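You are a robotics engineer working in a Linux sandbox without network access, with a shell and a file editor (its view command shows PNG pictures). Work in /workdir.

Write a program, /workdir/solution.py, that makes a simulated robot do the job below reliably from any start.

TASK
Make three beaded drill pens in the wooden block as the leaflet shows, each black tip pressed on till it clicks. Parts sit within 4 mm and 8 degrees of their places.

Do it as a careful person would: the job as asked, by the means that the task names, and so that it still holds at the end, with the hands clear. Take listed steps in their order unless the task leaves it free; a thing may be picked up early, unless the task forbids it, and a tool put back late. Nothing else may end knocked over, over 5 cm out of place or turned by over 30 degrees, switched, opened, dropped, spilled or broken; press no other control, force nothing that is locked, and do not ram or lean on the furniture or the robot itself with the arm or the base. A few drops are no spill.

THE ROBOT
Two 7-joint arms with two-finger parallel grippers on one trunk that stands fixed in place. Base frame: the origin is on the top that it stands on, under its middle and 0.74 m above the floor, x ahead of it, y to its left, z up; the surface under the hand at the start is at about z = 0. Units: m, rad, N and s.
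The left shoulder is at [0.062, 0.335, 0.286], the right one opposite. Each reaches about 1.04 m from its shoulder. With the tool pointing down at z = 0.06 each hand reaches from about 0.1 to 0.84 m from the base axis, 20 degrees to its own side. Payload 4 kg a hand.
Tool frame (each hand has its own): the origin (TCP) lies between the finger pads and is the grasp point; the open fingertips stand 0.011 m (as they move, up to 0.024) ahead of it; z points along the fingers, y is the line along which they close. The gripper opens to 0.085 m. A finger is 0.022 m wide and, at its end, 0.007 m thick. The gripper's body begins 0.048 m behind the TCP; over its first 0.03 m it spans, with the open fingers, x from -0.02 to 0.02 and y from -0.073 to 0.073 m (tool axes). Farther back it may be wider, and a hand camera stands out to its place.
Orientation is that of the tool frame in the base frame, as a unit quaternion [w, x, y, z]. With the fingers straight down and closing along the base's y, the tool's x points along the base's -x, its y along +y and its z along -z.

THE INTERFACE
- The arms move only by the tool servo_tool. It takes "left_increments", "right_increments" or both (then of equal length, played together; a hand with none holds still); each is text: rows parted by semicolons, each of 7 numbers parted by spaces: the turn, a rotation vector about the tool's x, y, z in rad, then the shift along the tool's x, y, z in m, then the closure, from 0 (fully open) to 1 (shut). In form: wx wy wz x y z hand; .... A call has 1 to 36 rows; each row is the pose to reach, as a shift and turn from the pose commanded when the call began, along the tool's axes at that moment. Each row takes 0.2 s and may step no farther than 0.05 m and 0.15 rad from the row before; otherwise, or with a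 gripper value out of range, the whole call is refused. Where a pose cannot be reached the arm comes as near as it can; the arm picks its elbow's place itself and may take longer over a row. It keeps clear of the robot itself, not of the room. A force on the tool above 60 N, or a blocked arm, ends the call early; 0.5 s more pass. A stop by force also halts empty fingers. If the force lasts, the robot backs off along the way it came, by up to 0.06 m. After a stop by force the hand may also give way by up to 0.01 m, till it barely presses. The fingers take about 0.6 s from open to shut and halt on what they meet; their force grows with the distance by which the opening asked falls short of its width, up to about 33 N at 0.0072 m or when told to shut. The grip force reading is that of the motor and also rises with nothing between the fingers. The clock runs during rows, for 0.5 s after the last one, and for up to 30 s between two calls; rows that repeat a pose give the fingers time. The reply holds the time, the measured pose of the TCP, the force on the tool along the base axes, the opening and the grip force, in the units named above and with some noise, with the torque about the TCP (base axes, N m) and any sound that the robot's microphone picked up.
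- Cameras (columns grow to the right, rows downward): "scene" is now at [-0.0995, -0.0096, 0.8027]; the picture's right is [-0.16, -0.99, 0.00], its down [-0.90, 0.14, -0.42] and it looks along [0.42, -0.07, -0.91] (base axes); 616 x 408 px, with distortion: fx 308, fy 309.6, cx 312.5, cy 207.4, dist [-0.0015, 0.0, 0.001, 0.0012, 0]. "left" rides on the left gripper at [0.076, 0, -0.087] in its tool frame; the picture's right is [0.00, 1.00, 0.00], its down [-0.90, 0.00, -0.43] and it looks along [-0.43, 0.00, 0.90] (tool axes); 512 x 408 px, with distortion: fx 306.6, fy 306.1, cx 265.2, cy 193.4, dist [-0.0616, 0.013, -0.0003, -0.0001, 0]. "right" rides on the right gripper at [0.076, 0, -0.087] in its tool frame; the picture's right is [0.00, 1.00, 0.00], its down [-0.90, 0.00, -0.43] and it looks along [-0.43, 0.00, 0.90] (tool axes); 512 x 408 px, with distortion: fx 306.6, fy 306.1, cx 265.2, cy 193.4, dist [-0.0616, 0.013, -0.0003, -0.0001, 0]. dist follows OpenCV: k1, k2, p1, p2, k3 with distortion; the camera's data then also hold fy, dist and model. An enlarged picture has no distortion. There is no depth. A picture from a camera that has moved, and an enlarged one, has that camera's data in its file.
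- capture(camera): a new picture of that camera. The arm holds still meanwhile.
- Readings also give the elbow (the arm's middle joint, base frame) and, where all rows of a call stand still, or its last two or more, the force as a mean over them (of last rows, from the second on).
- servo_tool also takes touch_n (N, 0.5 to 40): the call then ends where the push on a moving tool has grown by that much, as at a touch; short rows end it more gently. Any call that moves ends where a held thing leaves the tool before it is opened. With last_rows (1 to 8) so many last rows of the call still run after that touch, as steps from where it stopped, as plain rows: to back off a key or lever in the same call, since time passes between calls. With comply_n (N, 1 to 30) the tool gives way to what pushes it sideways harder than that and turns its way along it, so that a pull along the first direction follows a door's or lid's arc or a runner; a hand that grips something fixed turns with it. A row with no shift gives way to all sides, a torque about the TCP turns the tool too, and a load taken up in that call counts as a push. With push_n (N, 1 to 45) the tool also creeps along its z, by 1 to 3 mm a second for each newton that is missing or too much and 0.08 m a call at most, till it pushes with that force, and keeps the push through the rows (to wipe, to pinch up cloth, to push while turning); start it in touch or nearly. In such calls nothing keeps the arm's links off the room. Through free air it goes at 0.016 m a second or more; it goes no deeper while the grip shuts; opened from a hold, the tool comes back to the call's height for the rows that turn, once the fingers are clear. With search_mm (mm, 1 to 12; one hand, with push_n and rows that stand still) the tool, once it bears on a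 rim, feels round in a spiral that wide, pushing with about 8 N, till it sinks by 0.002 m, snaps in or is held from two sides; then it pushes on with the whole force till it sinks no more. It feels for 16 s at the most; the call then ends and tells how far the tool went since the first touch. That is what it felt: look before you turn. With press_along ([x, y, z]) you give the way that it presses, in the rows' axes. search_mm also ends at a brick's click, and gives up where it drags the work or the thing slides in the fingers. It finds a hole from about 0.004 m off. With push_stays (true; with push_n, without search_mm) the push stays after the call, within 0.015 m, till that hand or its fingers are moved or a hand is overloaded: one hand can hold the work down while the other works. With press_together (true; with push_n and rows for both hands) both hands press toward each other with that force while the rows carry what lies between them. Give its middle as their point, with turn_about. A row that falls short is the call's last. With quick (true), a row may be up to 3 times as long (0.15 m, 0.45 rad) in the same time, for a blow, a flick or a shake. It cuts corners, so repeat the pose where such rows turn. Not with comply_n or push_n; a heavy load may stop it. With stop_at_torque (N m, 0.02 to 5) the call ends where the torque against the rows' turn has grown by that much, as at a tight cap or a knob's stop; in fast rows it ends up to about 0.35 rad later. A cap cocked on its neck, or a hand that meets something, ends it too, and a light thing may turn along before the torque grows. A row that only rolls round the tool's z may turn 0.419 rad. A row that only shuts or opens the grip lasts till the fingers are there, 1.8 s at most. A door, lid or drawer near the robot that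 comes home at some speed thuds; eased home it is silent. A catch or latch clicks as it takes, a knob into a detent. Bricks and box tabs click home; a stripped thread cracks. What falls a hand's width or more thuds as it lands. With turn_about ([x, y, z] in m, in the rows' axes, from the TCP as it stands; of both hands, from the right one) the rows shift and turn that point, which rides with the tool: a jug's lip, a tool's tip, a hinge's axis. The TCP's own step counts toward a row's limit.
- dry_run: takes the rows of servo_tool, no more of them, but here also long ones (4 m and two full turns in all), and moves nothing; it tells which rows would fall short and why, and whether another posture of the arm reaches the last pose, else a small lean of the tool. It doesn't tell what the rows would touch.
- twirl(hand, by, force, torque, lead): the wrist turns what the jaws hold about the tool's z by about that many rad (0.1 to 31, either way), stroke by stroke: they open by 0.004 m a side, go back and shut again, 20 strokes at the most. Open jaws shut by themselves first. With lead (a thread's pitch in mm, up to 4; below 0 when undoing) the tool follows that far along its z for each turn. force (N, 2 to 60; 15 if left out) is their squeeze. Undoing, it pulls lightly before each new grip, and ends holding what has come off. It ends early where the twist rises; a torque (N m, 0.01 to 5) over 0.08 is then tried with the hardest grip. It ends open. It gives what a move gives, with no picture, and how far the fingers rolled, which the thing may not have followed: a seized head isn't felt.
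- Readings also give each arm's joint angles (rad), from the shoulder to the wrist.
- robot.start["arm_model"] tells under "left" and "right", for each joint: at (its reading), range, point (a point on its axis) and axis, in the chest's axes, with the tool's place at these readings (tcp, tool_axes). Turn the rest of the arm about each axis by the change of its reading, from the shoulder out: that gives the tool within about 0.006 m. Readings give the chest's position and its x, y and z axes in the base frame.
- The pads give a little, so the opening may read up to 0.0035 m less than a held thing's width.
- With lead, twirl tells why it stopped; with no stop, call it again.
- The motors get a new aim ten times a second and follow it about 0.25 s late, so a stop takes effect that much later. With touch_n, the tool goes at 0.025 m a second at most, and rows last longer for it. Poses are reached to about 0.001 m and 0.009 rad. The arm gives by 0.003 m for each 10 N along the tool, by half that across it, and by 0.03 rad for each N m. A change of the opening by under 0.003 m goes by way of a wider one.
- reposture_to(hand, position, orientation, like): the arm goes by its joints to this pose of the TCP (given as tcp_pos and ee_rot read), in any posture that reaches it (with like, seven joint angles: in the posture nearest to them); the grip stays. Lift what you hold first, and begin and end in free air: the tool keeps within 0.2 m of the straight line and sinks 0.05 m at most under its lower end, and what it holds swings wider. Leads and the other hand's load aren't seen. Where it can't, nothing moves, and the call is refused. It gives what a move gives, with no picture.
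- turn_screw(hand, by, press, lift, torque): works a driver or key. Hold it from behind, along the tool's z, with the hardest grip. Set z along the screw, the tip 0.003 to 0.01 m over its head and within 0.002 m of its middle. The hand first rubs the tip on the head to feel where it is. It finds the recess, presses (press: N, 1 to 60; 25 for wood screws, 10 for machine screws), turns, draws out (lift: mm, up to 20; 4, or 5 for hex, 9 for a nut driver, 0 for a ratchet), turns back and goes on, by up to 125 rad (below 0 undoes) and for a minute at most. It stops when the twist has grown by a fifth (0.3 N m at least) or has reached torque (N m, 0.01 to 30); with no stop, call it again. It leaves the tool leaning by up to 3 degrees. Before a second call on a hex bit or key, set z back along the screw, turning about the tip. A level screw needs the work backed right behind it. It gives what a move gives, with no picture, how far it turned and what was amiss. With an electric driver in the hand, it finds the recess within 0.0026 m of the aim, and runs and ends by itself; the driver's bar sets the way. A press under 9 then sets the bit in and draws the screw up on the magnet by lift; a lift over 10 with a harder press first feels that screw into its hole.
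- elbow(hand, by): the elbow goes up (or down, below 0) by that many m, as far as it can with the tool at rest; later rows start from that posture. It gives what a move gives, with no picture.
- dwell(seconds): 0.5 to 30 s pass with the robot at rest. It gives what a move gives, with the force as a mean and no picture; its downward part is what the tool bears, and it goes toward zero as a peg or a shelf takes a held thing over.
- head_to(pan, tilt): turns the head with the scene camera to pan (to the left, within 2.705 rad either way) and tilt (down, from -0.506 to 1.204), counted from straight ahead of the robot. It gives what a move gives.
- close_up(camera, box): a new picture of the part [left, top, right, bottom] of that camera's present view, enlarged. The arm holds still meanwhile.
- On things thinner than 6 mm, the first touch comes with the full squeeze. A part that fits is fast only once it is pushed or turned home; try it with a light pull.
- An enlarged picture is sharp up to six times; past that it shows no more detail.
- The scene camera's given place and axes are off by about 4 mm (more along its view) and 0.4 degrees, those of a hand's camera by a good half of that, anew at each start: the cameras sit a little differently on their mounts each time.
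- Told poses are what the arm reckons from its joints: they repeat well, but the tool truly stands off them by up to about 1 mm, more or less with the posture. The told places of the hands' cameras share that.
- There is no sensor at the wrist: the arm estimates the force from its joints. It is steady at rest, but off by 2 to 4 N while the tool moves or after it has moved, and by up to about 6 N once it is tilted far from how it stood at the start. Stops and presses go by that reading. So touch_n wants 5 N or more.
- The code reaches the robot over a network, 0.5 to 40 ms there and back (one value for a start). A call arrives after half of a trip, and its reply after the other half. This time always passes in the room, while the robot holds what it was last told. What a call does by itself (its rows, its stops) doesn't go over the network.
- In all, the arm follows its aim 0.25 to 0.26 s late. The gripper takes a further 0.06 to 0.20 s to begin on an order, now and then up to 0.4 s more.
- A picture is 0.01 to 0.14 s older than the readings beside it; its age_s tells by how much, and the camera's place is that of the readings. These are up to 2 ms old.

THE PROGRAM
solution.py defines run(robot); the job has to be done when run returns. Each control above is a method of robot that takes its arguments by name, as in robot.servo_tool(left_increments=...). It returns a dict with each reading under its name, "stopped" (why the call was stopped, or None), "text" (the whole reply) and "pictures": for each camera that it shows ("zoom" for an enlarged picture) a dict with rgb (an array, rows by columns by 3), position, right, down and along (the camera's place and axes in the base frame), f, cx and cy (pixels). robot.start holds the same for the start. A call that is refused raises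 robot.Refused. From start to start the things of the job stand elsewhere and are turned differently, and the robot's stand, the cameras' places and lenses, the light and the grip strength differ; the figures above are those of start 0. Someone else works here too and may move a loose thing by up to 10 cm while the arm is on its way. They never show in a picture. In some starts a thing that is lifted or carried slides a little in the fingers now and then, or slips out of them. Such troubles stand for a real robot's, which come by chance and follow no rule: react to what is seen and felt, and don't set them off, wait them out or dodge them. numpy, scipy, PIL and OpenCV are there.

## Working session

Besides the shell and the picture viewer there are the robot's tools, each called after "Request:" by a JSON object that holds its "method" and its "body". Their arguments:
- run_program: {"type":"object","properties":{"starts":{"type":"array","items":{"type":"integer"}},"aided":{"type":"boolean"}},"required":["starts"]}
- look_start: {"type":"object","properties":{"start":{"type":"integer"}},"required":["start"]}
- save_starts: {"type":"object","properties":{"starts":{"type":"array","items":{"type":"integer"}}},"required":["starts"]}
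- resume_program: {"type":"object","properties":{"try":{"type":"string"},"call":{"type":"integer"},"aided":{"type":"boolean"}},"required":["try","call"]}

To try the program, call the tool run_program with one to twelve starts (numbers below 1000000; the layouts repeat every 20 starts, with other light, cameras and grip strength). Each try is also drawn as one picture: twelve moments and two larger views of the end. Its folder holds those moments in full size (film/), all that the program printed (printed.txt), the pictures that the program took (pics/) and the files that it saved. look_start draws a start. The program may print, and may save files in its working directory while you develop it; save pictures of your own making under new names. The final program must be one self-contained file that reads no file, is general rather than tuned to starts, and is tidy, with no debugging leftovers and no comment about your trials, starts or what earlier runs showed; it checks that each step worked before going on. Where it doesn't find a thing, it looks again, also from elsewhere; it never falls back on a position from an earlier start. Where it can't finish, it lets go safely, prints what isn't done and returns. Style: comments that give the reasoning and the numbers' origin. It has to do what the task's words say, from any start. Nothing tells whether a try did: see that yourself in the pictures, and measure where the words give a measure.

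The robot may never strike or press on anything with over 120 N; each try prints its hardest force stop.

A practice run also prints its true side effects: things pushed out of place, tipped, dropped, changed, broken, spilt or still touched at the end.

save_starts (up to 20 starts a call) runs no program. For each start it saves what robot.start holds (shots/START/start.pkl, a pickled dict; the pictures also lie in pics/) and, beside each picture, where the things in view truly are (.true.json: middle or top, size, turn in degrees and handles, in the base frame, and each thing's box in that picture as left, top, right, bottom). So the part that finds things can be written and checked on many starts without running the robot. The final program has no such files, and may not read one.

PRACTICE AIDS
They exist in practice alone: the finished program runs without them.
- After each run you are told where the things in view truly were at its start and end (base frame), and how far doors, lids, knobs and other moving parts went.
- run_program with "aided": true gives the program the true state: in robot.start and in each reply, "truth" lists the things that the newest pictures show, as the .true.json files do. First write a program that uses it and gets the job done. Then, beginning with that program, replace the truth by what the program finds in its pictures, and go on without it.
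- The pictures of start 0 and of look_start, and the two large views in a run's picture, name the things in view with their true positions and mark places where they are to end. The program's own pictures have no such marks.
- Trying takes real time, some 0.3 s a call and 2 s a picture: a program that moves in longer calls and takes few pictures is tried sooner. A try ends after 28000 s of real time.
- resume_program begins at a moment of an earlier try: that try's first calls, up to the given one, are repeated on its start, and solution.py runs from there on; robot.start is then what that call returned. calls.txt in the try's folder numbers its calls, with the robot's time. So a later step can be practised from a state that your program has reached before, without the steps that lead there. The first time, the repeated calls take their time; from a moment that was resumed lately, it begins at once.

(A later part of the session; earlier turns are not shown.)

```bash
cd /workdir && sed -n 1,330p dev/p8_job.py
```

```text
# ------------------------------------------------------------------------------------------------
# Looking
# ------------------------------------------------------------------------------------------------

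# A true fit scores 0.45 to 0.8, one that has the thing wrongly turned less, one to the bare bench under 0.2.
SURE, PRESENT = 0.42, 0.3
# The stretch of table, in the bench's frame, over which parts are looked for.
SEARCH_X, SEARCH_Y = (-0.30, 0.24), (-0.53, 0.46)


class Eyes:
    """The three cameras, and the corrections from their told places to their true ones."""

    def __init__(self, arms):
        self.arms = arms
        self.lenses = {camera: View(picture) for camera, picture in arms.reply["pictures"].items()}
        self.mounts = {hand: np.linalg.inv(arms.tool(hand)) @ self.lenses[hand].told for hand in HANDS}
        self.corrections = {camera: np.eye(4) for camera in self.lenses}

    def lens(self, camera):
        """The camera as it stands now, to aim with; its picture is an old one."""
        lens = self.lenses[camera]
        told = self.arms.tool(camera) @ self.mounts[camera] if camera in HANDS else lens.told
        lens.frame = told @ self.corrections[camera]
        return lens

    def wide(self, camera):
        picture = self.arms.call("capture", camera=camera)["pictures"][camera]
        self.lenses[camera] = View(picture)
        return View(picture, self.corrections[camera])

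    def enlarged(self, camera, middle, share):
        size = self.lenses[camera].size
        half = np.clip(share, 1 / 6, 1) * size / 2
        middle = np.clip(middle, half, size - half)
        corners = np.rint([middle - half, middle + half]).astype(int).ravel().tolist()
        return View(self.arms.call("close_up", camera=camera, box=corners)["pictures"]["zoom"],
                    self.corrections[camera])

    def close(self, camera, points, border):
        """An enlarged picture of these points with a border (m) round them."""
        lens = self.lens(camera)
        pixels, margin = lens.project(points), border * lens.scale(np.mean(points, axis=0))
        low, high = np.maximum(pixels.min(0) - margin, 0), np.minimum(pixels.max(0) + margin, lens.size)
        return self.enlarged(camera, (low + high) / 2, np.max((high - low) / lens.size))

    def tiles(self, points):
        """The head's view of all between these points, in overlapping pieces of two pixels to the mm."""
        lens, share = self.lens("scene"), 1 / 4.5
        pixels, size = lens.project(points), share * lens.size
        low, high = np.maximum(pixels.min(0), 0), np.minimum(pixels.max(0), lens.size)
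        columns, rows = (np.linspace(a + step / 2, b - step / 2, int((b - a - step) / (step - 12)) + 2)
                         for a, b, step in zip(low, high, size))
        return [self.enlarged("scene", np.array([column, row]), share) for row in rows for column in columns]

    def hands(self):
        """The hands that are at work, as things that hide others."""
        return [(finger_model(self.arms.opening(hand)), self.arms.tool(hand))
                for hand in HANDS if not self.arms.rests(hand)]


class Scout:
    """Finds out where things are, and keeps the bench's record of them true."""

    def __init__(self, arms):
        self.arms, self.eyes = arms, Eyes(arms)

    @property
    def bench(self):
        return self.arms.bench

    def get_bearings(self):
        """Find block and leaflet with the head, and then the block again with a hand, which knows its own
        camera's place to a fraction of a millimetre. The difference is the error of the head's camera."""
        view = self.eyes.lens("scene")
        for pan in (0, 0.4, -0.4, None):
            block = find_block(view, BENCH_MODEL)
            leaflet = find_leaflet(view, block.frame)
            if block.score > SURE and leaflet.score > PRESENT:
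                break
            if pan is None:
                raise Hopeless("the block and the leaflet aren't to be seen")
            self.arms.call("head_to", pan=pan, tilt=1.1)
            view = self.eyes.wide("scene")
        self.arms.bench = Bench(block.frame, block.frame, leaflet.frame)
        self.arms.rest_poses = {hand: shifted(REST[hand], block.frame[1, 3] * Y) for hand in HANDS}
        self.arms.rest_both()
        for hand in HANDS:
            self.calibrate(hand)
        self.bench.frame = self.bench.block = self.measure_bench()
        self.bench.leaflet = self.bench.frame @ np.linalg.inv(block.frame) @ leaflet.frame
        self.survey(calibrate=True)

    def calibrate(self, hand):
        """If something behind the pads blurs their outline, turn the hand and look again."""
        pads = [(0.005, side * 0.0455, fingertips(FULL_OPENING) - 0.012) for side in (1, -1)]
        for bearing in (0.5, -0.5, 1.0, 0):
            tool = self.arms.tool(hand)
            correction, score = camera_correction(
                [self.eyes.close(hand, apply(tool, [pad]), 0.024) for pad in pads], tool)
            if score > SURE:
                self.eyes.corrections[hand] = correction
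                return
            self.arms.travel(hand, pose(tool[:3, 3], tool_rotation(bearing)))
        raise Trouble(f"the {hand} camera doesn't see its own fingers")

    def look_at(self, point, distance, **wishes):
        """Aim a hand's camera at the point; tell which hand it is, or None if none can."""
        for hand, tool in viewpoints(self.arms, point, distance, **wishes)[:24:2]:
            if route(hand, self.arms.tool(hand), tool, hand_spheres(0.03), self.arms.obstacles(hand, resting=True)):
                self.arms.bring(hand, tool, 0.03)
                return hand
        return None

    def watcher(self):
        """The hand whose camera is to see the held part go to its place, or None. A barrel reaches out of its
        own hand's view or behind the fingers, so the other hand comes and looks at it from the side."""
        arms, holder = self.arms, self.arms.holder
        if arms.load.shape is not BARREL:
            return holder
        frame = arms.load_frame()
        swing = np.cross(arms.tool(holder)[:3, 1], frame[:3, 2])
        return self.look_at(apply(frame, [-0.05 * Z])[0], 0.21, hands=[other(holder)], across=swing)

    def measure_bench(self):
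        sight = np.zeros(3)
        for _ in range(3):
            hand = self.look_at(self.bench.point(-0.012, 0, BLOCK_TOP), 0.22, across=sight)
            if hand is None:
                break
            view = self.eyes.wide(hand)
            fits = [Fit(BENCH_MODEL, shifted(self.bench.frame, [x, y, 0]), [0.005, 0.005, 0.0003, 0, 0, 0.015])
                    for x in (-0.01, 0, 0.01) for y in (-0.01, 0, 0.01)]
            fit = best_fit(fits, [view], (0.008, 0.004, 0.002, 0.001, 0.0005), self.eyes.hands(), 500)
            if fit.score > SURE:
                return fit.frame
            sight = view.frame[:3, 2]
        raise Trouble("the hands' cameras don't find the block")

    def blockers(self, camera):
        """What may stand between this camera and a loose part."""
        fixed = replace(self.bench, loose=[]).solids() + TRUNK
        for hand in HANDS:
            fixed += ([box(self.arms.tool(hand), [-0.018, -0.075, -0.05], [0.018, 0.075, 0.024])] if hand == camera
                      else arm_solids(hand, self.arms.joints(hand)))
        return fixed

    def survey(self, calibrate=False):
        """Look the table over with the head. The first time, block and board show where its camera truly
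        sits; later on, it shows whether they have been shifted."""
        bench = self.bench
        self.arms.rest_both()
        wide = self.eyes.wide("scene")
        views = self.eyes.tiles(apply(bench.frame, [(x, y, 0) for x in SEARCH_X for y in SEARCH_Y]))

        def refit(model, frame, spread):
            showing = [view for view in views if view.inside(view.project(apply(frame, model.points))).sum() > 40]
            return best_fit([Fit(model, frame, spread)], showing or [wide], (0.008, 0.004, 0.002, 0.001),
                            [(part.shape.model, part.frame) for part in sum(bench.pens, [])], 500)

        if calibrate:
            fit = refit(BENCH_MODEL, bench.frame, [0.006, 0.006, 0.005, 0.007, 0.007, 0.007])
            true = bench.frame @ np.linalg.inv(fit.frame) @ wide.frame if fit.score > SURE else wide.frame
            self.eyes.corrections["scene"] = np.linalg.inv(wide.told) @ true
            for view in views:
                view.frame = true
        else:
            sliding = [0.006, 0.006, 0, 0, 0, 0.02]
            board, block = refit(BOARD_MODEL, bench.frame, sliding), refit(BLOCK_MODEL, bench.block, sliding)
            if block.score < SURE:
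                block = refit(BLOCK_MODEL, find_block(wide, BLOCK_MODEL).frame, sliding)
            if block.score < SURE:
                raise Hopeless("the block no longer stands on the board")
            bench.move_block(block.frame)
            bench.frame = board.frame if board.score > SURE else bench.frame
        notice(views, bench, self.blockers("scene"))
        return views

    def find(self, colour):
        """The loose parts of this colour. If none is known, the head looks; then a hand goes over the
        table, first where the head can't see."""
        def known():
            return [part for part in self.bench.loose if part.colour == colour]

        if not known():
            views = self.survey()
            x, y = grid((*SEARCH_X, 0.03), (*SEARCH_Y, 0.03))
            spots = apply(self.bench.frame, np.column_stack([x, y, 0 * x + 0.016]))
            spots = spots[np.min([solid.distance(spots) for solid in self.blockers("scene")], axis=0) > 0.006]
            urgency = 1.0 + 9 * ~in_plain_view(views, spots, self.blockers("scene"))
            while not known() and urgency.any():
                apart = np.linalg.norm(spots[:, None] - spots, axis=-1)
                chosen = np.argmax((apart < 0.09) @ urgency * (urgency > 0))
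                hand = self.look_at(spots[chosen], 0.24)
                if hand:
                    view = self.eyes.wide(hand)
                    notice([view], self.bench, self.blockers(hand))
                    urgency[in_plain_view([view], spots, self.blockers(hand)) & (apart[chosen] < 0.18)] = 0
                urgency[apart[chosen] < 0.035] = 0
        if not known():
            raise Hopeless(f"no {colour} part is to be found")
        return known()

    def inspect(self, hand, part):
        """Measure a loose part closely. If it isn't there, see what else is near, and tell False."""
        bench = self.bench
        view = self.eyes.close(hand, apply(part.frame, part.shape.corners), 0.014)
        cover = bench.cover(part.position, [part]) + self.eyes.hands()
        rivals = []
        if part.shape is BARREL:
            rivals += [judged([view], bench, part.colour, [Fit(BARREL.model, way, [0.003, 0.002, 0.0005, 0, 0, 0.01])],
                              FINE, cover, 400) for way in bench.frame @ RACK if gap(way, part.frame)[0] < 0.04]
        if all(rival.score < PRESENT for rival in rivals):
            rivals.append(identify(view, bench, part.colour, part.position, FINE, 0.62, cover, 250))
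        best = max(rivals, key=lambda rival: rival.score)
        if best.score > PRESENT:
            alike = [Part(colour, best.frame) for colour in LOOKS
                     if SHAPE_OF[colour] is part.shape and bench.missing(colour)]
            truest, wanted = min(alike, key=lambda rival: colour_misfit(view, rival)), part.colour
            part.colour, part.frame, part.score = truest.colour, best.frame, MEASURED
            return part.colour == wanted
        bench.loose.remove(part)
        bench.decoys.append(part)
        notice([self.eyes.wide(hand)], bench, self.blockers(hand))
        return False

    def measure_hold(self, camera):
        """Note how the part truly sits in the fingers; tell whether it showed. The pads centre it and keep
        it square to their faces, but it can slide and swing between them."""
        arms, shape = self.arms, self.arms.load.shape
        tool, guess = arms.tool(arms.holder), arms.load_frame()
        axes = frame_along(guess[:3, 2], np.cross(tool[:3, 1], guess[:3, 2]))
        view = self.eyes.close(camera, apply(guess, shape.corners), 0.009 + 0.1 * shape.length)
        cover = self.eyes.hands()
        if shape is BARREL:     # seen by the other arm, whose errors aren't the holder's
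            spread, swings = [0.002, 0.001, 0.002, 0.004, 0.02, 0], (-0.5, 0.55, 0.1)
        else:
            spread, swings = [0.0012, 0.0004, 0.0012, 0.02, 0.04, 0.05 * bool(shape.period)], (-0.3, 0.4, 0.3)
        fit = best_fit([Fit(shape.model, guess, spread, axes)], [view], FINE[shape is not BARREL:], cover, 600)
        if fit.score < SURE + 0.08 * (shape is not BARREL):
            pads = apply(tool, [[0, 0, fingertips(0.01) - 0.006]])[0]
            slid = [pose(pads + axes @ [x, 0, z], turn(axes[:, 1], swing)) @ shifted(guess, -pads)
                    for x, z, swing in zip(*grid((-0.005, 0.006, 0.005), (-0.008, 0.009, 0.004), swings))]
            far = best_fit([Fit(shape.model, frame, np.multiply(spread, [2, 1, 2, 2, 3, 2]), axes) for frame in slid],
                           [view], FINE, cover)
            fit = far if far.score > fit.score + 0.07 else fit
        if fit.score > PRESENT:
            arms.hold = np.linalg.inv(tool) @ fit.frame
        return fit.score > PRESENT

    def measure_pen(self, camera, pen):
        """The move from where the pen, or its hole, is thought to be to where this camera sees it; None if
        it isn't there. Held part and pen are seen from one place, so the camera's errors cancel."""
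        bench, arms, parts = self.bench, self.arms, self.bench.pens[pen]
        cover = self.eyes.hands() + [(arms.load.shape.model, arms.load_frame())]
        if parts:       # a barrel has a degree of play in its hole
            frame = parts[0].frame
            model = Model([apply(np.linalg.inv(frame) @ part.frame, piece)
                           for part in parts for piece in part.shape.pieces])
            view = self.eyes.close(camera, apply(frame, np.outer([COLLAR_AT, -BARREL.foot], Z)), 0.012)
            fit = best_fit([Fit(model, frame, [0.0018, 0.0018, 0.0004, 0.005, 0.005, 0])], [view], FINE,
                           cover + bench.cover(frame[:3, 3], parts), 600)
        else:
            frame, view = bench.block, self.eyes.wide(camera)
            fit = best_fit([Fit(BLOCK_MODEL, frame, [0.002, 0.002, 0.0004, 0, 0, 0.005])], [view], FINE[:4],
                           cover + [(part.shape.model, part.frame) for part in sum(bench.pens, [])], 600)
        return fit.frame @ np.linalg.inv(frame) if fit.score > PRESENT else None

    def look_on_pen(self, camera, shape, seat):
        """How far above its seat a part sits and how far it is turned from it; None if it isn't on the pen."""
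        cover = self.bench.cover(seat[:3, 3]) + self.eyes.hands()
        spread = [0.0006, 0.0006, 0.0015, 0.01, 0.01, 0.12 * bool(shape.period)]
        view = self.eyes.close(camera, apply(seat, shape.corners), 0.012)
        fit = best_fit([Fit(shape.model, seat, spread)], [view], FINE[1:], cover, 600)
        if fit.score < SURE + 0.08 * (shape is not BARREL):
            rise = 0.02 if shape is BARREL else ROD_TOP - shape.foot - seat[2, 3]
            view = self.eyes.close(camera, np.vstack(apply(shifted(seat, np.outer([0, rise], Z)), shape.corners)), 0.008)
            fit = best_fit([Fit(shape.model, pose(seat[:3, 3] + up * Z, turn(Z, yaw) @ seat[:3, :3]), spread)
                            for up, yaw in zip(*grid((0, rise, 0.003), (0, shape.period or 0.1, 0.26)))],
                           [view], FINE, cover)
        turned = fit.frame[:3, :3] @ seat[:3, :3].T
        yaw = wrap(np.arctan2(turned[1, 0], turned[0, 0]), shape.period) if shape.period else 0
        return (fit.frame[2, 3] - seat[2, 3], yaw) if fit.score > PRESENT else None


# ------------------------------------------------------------------------------------------------
# The job
# ------------------------------------------------------------------------------------------------

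TOUCH = 8           # N; the force reading wanders by up to 4 N while the tool moves
SQUEEZE = 0.008     # asking for this much less than a part's width gives the full grip
LET_FALL = 0.001    # a part is let go this far above its place, so that it is never pushed against it
PRESS_LIMIT = 26    # N
TRIES = 7


class Job:
    def __init__(self, robot):
        self.arms = Arms(robot)
        self.scout = Scout(self.arms)
        self.hand = None        # the working hand
        self.troubled = False   # whether it may still hold something, or have moved things

    @property
    def bench(self):
        return self.arms.bench

    def reach_for(self, colour, pen):
        """Bring a hand before a part of this colour and measure it from there: the closing line then lies
        across the line of sight, so the part is centred between the pads however far off it truly is."""
        arms, scout = self.arms, self.scout
        for _ in range(6):
            parts = sorted(scout.find(colour), key=lambda part: part.position[1] if part.shape is BARREL
                           else -part.score - part.upright)
            parts.sort(key=lambda part: part.score < MEASURED)
            part, plan = next(((part, plan) for part in parts for plan in [plan_for(arms, part, pen)] if plan),
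                              (parts[0], None))
            for _ in range(3):
                if plan:
                    self.hand = plan.hand
                    arms.bring(plan.hand, standoff(plan.pick), plan.opening)
                else:
                    self.hand = scout.look_at(part.position, 0.17)
                if self.hand is None:
                    raise Trouble(f"the {part.name} is out of reach")
                was_upright = part.upright
                if not scout.inspect(self.hand, part):
                    break
```

```bash
cd /workdir && sed -n 331,600p dev/p8_job.py; cat dev/q_trace.py
```

```text
                again = plan and part.upright == was_upright and first_plan(arms, part, [plan.goal], inertia=2)
                plan = again or plan_for(arms, part, pen)
                if plan is None and self.slide(part):
                    break
                plan = plan or plan_for(arms, part, pen, finger_gap=FINGER_GAP / 2)
                if plan is None:
                    raise Trouble(f"there is no room to take hold of the {part.name}")
                distance, angle = gap(arms.tool(self.hand), standoff(plan.pick))
                if plan.hand == self.hand and distance < 0.015 and angle < 0.45:
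                    return part, plan
        raise Trouble(f"the {colour} part is never where it was seen")

    def slide(self, part):
        """Draw a part out of its corner; tell whether there was a way to."""
        arms, way = self.arms, slide_for(self.arms, part)
        if way:
            self.hand, tool, opening, shift = way
            arms.bring(self.hand, standoff(tool), opening)
            part.score = 0.5
            for goal in (tool, shifted(tool, shift)):
                if arms.line(self.hand, goal, 0.003, touch_n=TOUCH):
                    raise Trouble(f"the fingers met something beside the {part.name}")
            part.frame = shifted(part.frame, shift * (1 - FINGER_GAP / SLIDE))
            arms.line(self.hand, standoff(shifted(tool, shift * (1 - FINGER_GAP / SLIDE)), 0.002))
            arms.line(self.hand, standoff(arms.tool(self.hand)), 0.01)
        return bool(way)

    def grasp(self, pick, width, opening):
        """From the standoff, go in along the fingers and shut them."""
        arms, hand = self.arms, self.hand
        arms.line(hand, standoff(pick, 0.035))
        if abs(arms.opening(hand) - opening) > 0.0015:
            arms.set_opening(hand, opening)
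        if arms.line(hand, pick, 0.004, touch_n=TOUCH):
            raise Trouble("the fingers met something on their way to the part")
        arms.settle(hand, pick)
        arms.set_opening(hand, width - SQUEEZE)
        if not arms.grips(hand) or not -0.0036 < arms.opening(hand) - width < 0.0025:
            raise Trouble(f"the fingers shut on {arms.opening(hand) * 1000:.0f} mm, not on the part")

    def pick_up(self, part, plan):
        arms, hand = self.arms, self.hand
        part.score = 0.5        # from here on it may be pushed or dropped
        self.grasp(plan.pick, plan.width, plan.opening)
        arms.load, arms.holder, arms.hold = part, hand, np.linalg.inv(arms.tool(hand)) @ part.frame
        arms.hold[1, 3] = 0
        self.bench.loose.remove(part)
        stopped = arms.line(hand, shifted(arms.tool(hand), 0.04 * Z), 0.01)
        if stopped:
            raise Trouble(f"lifting the {part.name}: {stopped}")

    def carry(self, goal, width):
        """Bring the held part above the handiest of the goal's spots, and tell which that is."""
        arms, hand = self.arms, self.hand
        arms.rest(other(hand))
        solids = arms.obstacles(hand)
        tools, costs, joints = placings(hand, goal, arms.hold, width, solids, SLACK)
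        costs += 0.25 * np.abs(joints - inverse(hand, arms.tool(hand))[0]).max(-1)
        for i in np.argsort(costs)[:np.isfinite(costs).sum()]:
            above = shifted(tools[i], goal.rise * Z)
            if route(hand, arms.tool(hand), above, arms.outline(hand), solids):
                arms.travel(hand, above)
                arms.settle(hand, above)
                return tools[i] @ arms.hold
        raise Trouble(f"the {arms.load.name} can't be brought to its place as it is held")

    def aim(self, goal, width):
        """Carry the part above a spot and measure the hold there; tell the spot and the camera that watches.
        If the part has slid, the hand must stand otherwise than planned, so its way is chosen anew."""
        for _ in range(3):
            spot, hold = self.carry(goal, width), self.arms.hold
            camera = self.scout.watcher()
            if camera and not self.scout.measure_hold(camera) and goal.pen is not None:
                raise Trouble(f"the {self.arms.load.name} doesn't show between the fingers")
            distance, angle = gap(hold, self.arms.hold)
            if distance < 0.005 and angle < 0.15:
                break
        return spot, camera or self.hand

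    def lower(self, spot, goal):
        """Line the part up above the spot and lower it gently; tell how far above the spot it stopped."""
        arms, hand = self.arms, self.hand
        tool = spot @ np.linalg.inv(arms.hold)
        above = shifted(tool, (goal.rise - 0.008) * Z)
        arms.line(hand, above)
        arms.settle(hand, above)
        arms.line(hand, shifted(tool, (LET_FALL + goal.fall) * Z), 0.0025, touch_n=TOUCH)
        return arms.tool(hand)[2, 3] - tool[2, 3]

    def release(self, width):
        arms, hand = self.arms, self.hand
        arms.load = None
        arms.set_opening(hand, max(arms.opening(hand), width) + 2 * RELEASE_GAP)
        back = standoff(arms.tool(hand))
        arms.line(hand, back, 0.01)
        arms.line(hand, back)

    def set_down(self, goal, width):
        part, (spot, _) = self.arms.load, self.aim(goal, width)
        self.lower(spot, goal)
        self.release(width)
        part.frame = spot
        self.bench.loose.append(part)
        self.arms.rest(other(self.hand))

    def press(self, clicks):
        """Push straight down till the tip clicks; tell whether it did. That takes about 10 N over the last
        4 mm. The arm gives way sideways as it pushes, so each small step aims at the same line again."""
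        arms, hand = self.arms, self.hand
        start = arms.tool(hand)
        for _ in range(16):
            sunk = start[2, 3] - arms.tool(hand)[2, 3]
            if arms.clicks > clicks or sunk > 0.010 or arms.force(hand)[2] > PRESS_LIMIT:
                break
            arms.line(hand, shifted(start, -(sunk + 0.0015) * Z))
        if arms.clicks == clicks:
            arms.line(hand, shifted(arms.tool(hand), 0.0004 * max(arms.force(hand)[2], 0) * Z))     # ease off
        return arms.clicks > clicks

    def thread(self, goal, planned, camera):
        """Lower the held part onto the pen, and tell where its seat is as this camera sees it. If it stops
        on the rim, it is lifted and tried a little nearer or farther: that is what a picture tells worst."""
        arms, hand, scout, clicks = self.arms, self.hand, self.scout, self.arms.clicks
        for nudge in (0, 0.0012, -0.0012, 0.0024, -0.0024):
            move = scout.measure_pen(camera, goal.pen)
            if move is None and not nudge:
                raise Trouble("the pen isn't where it was")
            if move is None:        # the part has stuck and taken the pen up with it: straight down again
                self.lower(shifted(arms.load_frame(), -goal.rise * Z), goal)
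                break
            seat = shifted(planned, apply(move, [goal.mouth])[0] - goal.mouth)
            sight = unit((seat[:3, 3] - scout.eyes.lens(camera).position) * [1, 1, 0])
            short = self.lower(shifted(seat, nudge * sight), goal)
            if goal.shape is TIP:
                arms.set_opening(hand, 0)
                self.press(clicks)
                short = arms.load_frame()[2, 3] - seat[2, 3]
            if arms.clicks > clicks or short < goal.entry - 0.003 or not arms.grips(hand):
                break
            arms.line(hand, shifted(arms.tool(hand), (goal.rise - short) * Z), 0.005)
            scout.measure_hold(camera)
        else:
            raise Trouble(f"the {arms.load.name} doesn't go on")
        return seat

    def correct(self, part, seat, pen, clicks):
        """Take hold again of a part on a pen, turn it and push it to its seat; tell which camera can see it
        then. It is never lifted: a tip that is halfway on would take the pen with it."""
        arms, goal = self.arms, Goal(part.shape, seat, pen)
        plan = first_plan(arms, part, [goal], hands=[self.hand], inertia=2)
        if plan:
            arms.bring(plan.hand, standoff(plan.pick), plan.opening)
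            self.grasp(plan.pick, plan.width, plan.opening)
            home = seat @ np.linalg.inv(part.frame) @ plan.pick
            arms.line(plan.hand, shifted(home, max(plan.pick[2, 3] - home[2, 3], 0) * Z), touch_n=2 * TOUCH)
            arms.line(plan.hand, home, 0.0025, touch_n=TOUCH)
            if part.shape is TIP:
                self.press(clicks)
            self.release(plan.width)
        return plan and plan.hand

    def put_on_pen(self, goal, width):
        """Thread the part and look at it. If it hangs above its seat or is turned, that is put right."""
        arms, part, clicks = self.arms, self.arms.load, self.arms.clicks
        planned, camera = self.aim(goal, width)
        seat = self.thread(goal, planned, camera)
        self.release(width)
        for last in (False, False, False, True):
            seen = self.scout.look_on_pen(camera, part.shape, seat)
            if seen is None:
                raise Trouble(f"the {part.name} isn't on its pen")
            rise, yaw = seen
            part.frame = pose(seat[:3, 3] + rise * Z, turn(Z, yaw) @ seat[:3, :3])
            unclicked = part.shape is TIP and arms.clicks == clicks
            if rise < 0.0025 and abs(yaw) < 0.09 and not unclicked:
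                break
            camera = not last and self.correct(part, seat, goal.pen, clicks)
            if not camera:
                print(f"Not sure that the {part.name} on pen {goal.pen + 1} sits as it should.")
                break
        part.frame = self.bench.seat(goal.pen, part.shape) @ pose(rotation=turn(Z, yaw))
        self.bench.pens[goal.pen].append(part)
        arms.rest(other(self.hand))

    def let_go(self):
        """After trouble: set down what the hand still holds, and draw it back open."""
        arms, hand, part = self.arms, self.hand, self.arms.load
        if part and arms.grips(hand):
            try:
                spots = standing_spots(self.bench, part) + lying_spots(self.bench, part)
                return self.set_down(Goal(part.shape, spots), arms.opening(hand))
            except Trouble as trouble:
                print(f"Then {trouble}.")
        if hand and not arms.rests(hand):
            self.release(0.01)

    def add(self, pen, colour):
        """Put a part of this colour on the pen; tell whether it is there now."""
        for _ in range(TRIES):
            try:
                if self.troubled:
                    self.let_go()
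                    self.scout.survey()
                    self.troubled = False
                part, plan = self.reach_for(colour, pen)
                self.pick_up(part, plan)
                if plan.goal.pen is None:
                    self.set_down(plan.goal, plan.width)
                else:
                    self.put_on_pen(plan.goal, plan.width)
                    return True
            except Hopeless:
                raise
            except Trouble as trouble:
                print(f"Pen {pen + 1}, {colour} {SHAPE_OF[colour].kind}: {trouble}.")
                self.troubled = True
        return False

    def make_pens(self):
        """Follow the leaflet step by step. A pen that lacks a part gets none of those that go above it."""
        self.scout.get_bearings()
        for done, step in enumerate(STEPS):
            for pen, colour in enumerate(step):
                if len(self.bench.pens[pen]) == done:
                    self.add(pen, colour)

    def withdraw(self):
        if self.troubled:
            self.let_go()
        self.arms.rest_both()


def run(robot):
    job = Job(robot)
    for stage in (job.make_pens, job.withdraw):
        try:
            stage()
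        except Trouble as trouble:
            print(f"Stopped: {trouble}.")
    for pen in range(3):
        lacking = [step[pen] for step in STEPS[len(job.bench.pens[pen]) if job.bench else 0:]]
        if lacking:
            print(f"Not done: pen {pen + 1} from the left lacks its",
                  ", ".join(f"{colour} {SHAPE_OF[colour].kind}" for colour in lacking))


# ---- development tracer (never part of the final program) ----
import sys as _sys, time as _time, pickle as _pickle, os as _os, traceback as _tb
from PIL import Image as _Image
np.set_printoptions(precision=1, suppress=True, linewidth=200)
_T = dict(f=None, n=0, job=None, fits=[], truth=None)
def _log(*a):
    j = _T['job']; print('%6.1f' % (j.arms.reply.get('clock', 0) if j else 0), *a, file=_T['f'], flush=True)
def _mname(m):
    for s, n in ((BARREL, 'barrel'), (GRIP, 'grip'), (TALL_BEAD, 'tall'), (WIDE_BEAD, 'wide'), (TIP, 'tip')):
        if m is s.model: return n
    return 'board' if m is BOARD_MODEL else 'bench' if m is BENCH_MODEL else 'block' if m is BLOCK_MODEL else 'other'
_best_fit = best_fit
def best_fit(fits, views, blurs, cover=(), draws=300):
    fit = _best_fit(fits, views, blurs, cover, draws)
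    fr = _sys._getframe(1); names = []
    while fr and len(names) < 4: names.append(fr.f_code.co_name); fr = fr.f_back
    if 'sightings' not in names and 'notice' not in names:
        who = [n for n in names if n not in ('judged', 'identify', 'refit')][0]; v = views[-1]; im = v.rgb.copy()
        p, _, w = fit.model.seen(fit.frame, v, cover)
        for u in v.project(p): cv2.circle(im, (int(round(u[0])), int(round(u[1]))), 1, (0, 255, 0), -1)
        _T['n'] += 1; _Image.fromarray(im).save('f%03d_%s.jpg' % (_T['n'], who), quality=90)
        o = fit.mean * fit.spread
        _log('   fit#%d %s %s n=%d score %.2f' % (_T['n'], who, _mname(fit.model), len(fits), fit.score), 'mm', o[:3] * 1000, 'deg', np.degrees(o[3:]))
        j = _T['job']
        if _T.get('keep') and len(views) == 1:
            _T['fits'].append(dict(n=_T['n'], who=who, png=cv2.imencode('.png', v.rgb)[1], cam=(v.told, v.frame, v.focal, v.centre, v.distortion), shape=_mname(fit.model), guess=fit.guess, frame=fit.frame, score=fit.score,
                hand=j.hand, tool=j.hand and j.arms.tool(j.hand), opening=j.hand and j.arms.opening(j.hand), hold=j.arms.hold, load=j.arms.load and j.arms.load.colour, bench=j.bench and j.bench.frame,
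                pens=j.bench and [[(q.colour, q.frame) for q in pen] for pen in j.bench.pens], truth=_T['truth']))
    return fit
_call = Arms.call
def _traced_call(self, control, **a):
    r = _call(self, control, **a); _T['truth'] = r.get('truth', _T['truth']); _T['calls'] = _T.get('calls', 0) + 1
    h = a.get('hand') or ('left' if 'left_increments' in a else 'right')
    extra = [l for l in r['text'].split('\n') if any(k in l.lower() for k in ('heard',))]
    if r.get('stopped') or extra or ('touch_n' in a and np.abs(self.force(h)).max() > 5) or control == 'reposture_to':
        _log('   call', _T['calls'], control, h[0], {k: v for k, v in a.items() if k.endswith('_n')}, 'stop:', r.get('stopped'), 'z %.1f' % (self.tool(h)[2, 3] * 1000), 'F', self.force(h), 'w %.1f' % (self.opening(h) * 1000), *extra)
    return r
Arms.call = _traced_call
def _wrap(owner, name, show):
    f = getattr(owner, name) if isinstance(owner, type) else globals()[name]
    def g(*a, **k):
        t = _time.process_time()
        try: r = f(*a, **k)
        except Trouble as e:
            if not getattr(e, 'told', 0): _log('!! TROUBLE in', name, '-', e, '(call %d)' % _T['calls']); e.told = 1
            raise
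        s = show(r, *a)
        if s is not None: _log(name, s, '[%.0fs cpu]' % (_time.process_time() - t) if _time.process_time() - t > 2 else '')
        return r
    setattr(owner, name, g) if isinstance(owner, type) else globals().__setitem__(name, g)
def _p(p): return '%s%s%s:%.2f' % (p.colour[:3], (p.position * 1000).round().astype(int).tolist(), '' if p.upright else 'L', p.score)
def _pl(pl): return pl and '%s cost %.1f tilt %.0f w%.0f %s' % (pl.hand, pl.cost, np.degrees(tilt_of(pl.pick)), pl.width * 1000, 'LAY' if pl.goal.pen is None else '')
_wrap(None, 'plan_for', lambda r, a, p, pen: '%s -> %s' % (_p(p), _pl(r)))
_wrap(None, 'notice', lambda r, v, b, k: ' '.join(_p(p) for p in b.loose).replace(', ', ','))
_wrap(None, 'camera_correction', lambda r, *a: '%.2f %s' % (r[1], r[0][:3, 3] * 1000))
_wrap(Scout, 'inspect', lambda r, s, h, p: _T.setdefault('seen', []).append((r, p.colour, p.frame)) or '%s %s%s' % (r, _p(p), '' if p.upright else ' slope %.0f' % np.degrees(np.arcsin(p.axis[2]))))
_wrap(Scout, 'look_on_pen', lambda r, *a: r and 'rise %.1f yaw %.1f' % (r[0] * 1000, np.degrees(r[1])) or 'None')
_wrap(Job, 'press', lambda r, j, *a: '%s F %s z %.1f' % (r, j.arms.force(j.hand), j.arms.tool(j.hand)[2, 3] * 1000))
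_wrap(Scout, 'look_at', lambda r, s, p, *a: '%s %s' % (r, p * 1000))
_wrap(Job, 'correct', lambda r, *a: '%s' % r)
_wrap(Job, 'slide', lambda r, j, p: '%s %s' % (r, _p(p)))
_wrap(Job, 'reach_for', lambda r, *a: _pl(r[1]))
_wrap(Job, 'grasp', lambda r, j, *a: 'w %.1f N %.0f' % (j.arms.opening(j.hand) * 1000, j.arms.reply[j.hand + '_grip_force']))
_wrap(Job, 'carry', lambda r, j, *a: 'tilt %.0f' % np.degrees(tilt_of(j.arms.tool(j.hand))))
_wrap(Job, 'lower', lambda r, *a: 'short %.1f' % (r * 1000))
_wrap(Job, 'add', lambda r, j, pen, c: '===== pen %d %s %s (call %d)' % (pen, c, r, _T['calls']))
for _n in ('pick_up', 'put_on_pen', 'set_down', 'let_go', 'make_pens'): _wrap(Job, _n, lambda *a: None)
_init = Job.__init__
def _traced_init(self, robot): _init(self, robot); _T['job'] = self
Job.__init__ = _traced_init
_run = run
def run(robot):
    _T['f'] = open('trace.txt', 'w'); _T['keep'] = True; t = _time.time()
    try: _run(robot)
    except Exception: _log(_tb.format_exc()); print(_tb.format_exc()[-700:])
    finally:
        _log('END real %.0f' % (_time.time() - t)); _pickle.dump(_T['fits'], open('fits.pkl', 'wb')); _pickle.dump(_T.get('seen'), open('seen.pkl', 'wb'))
```

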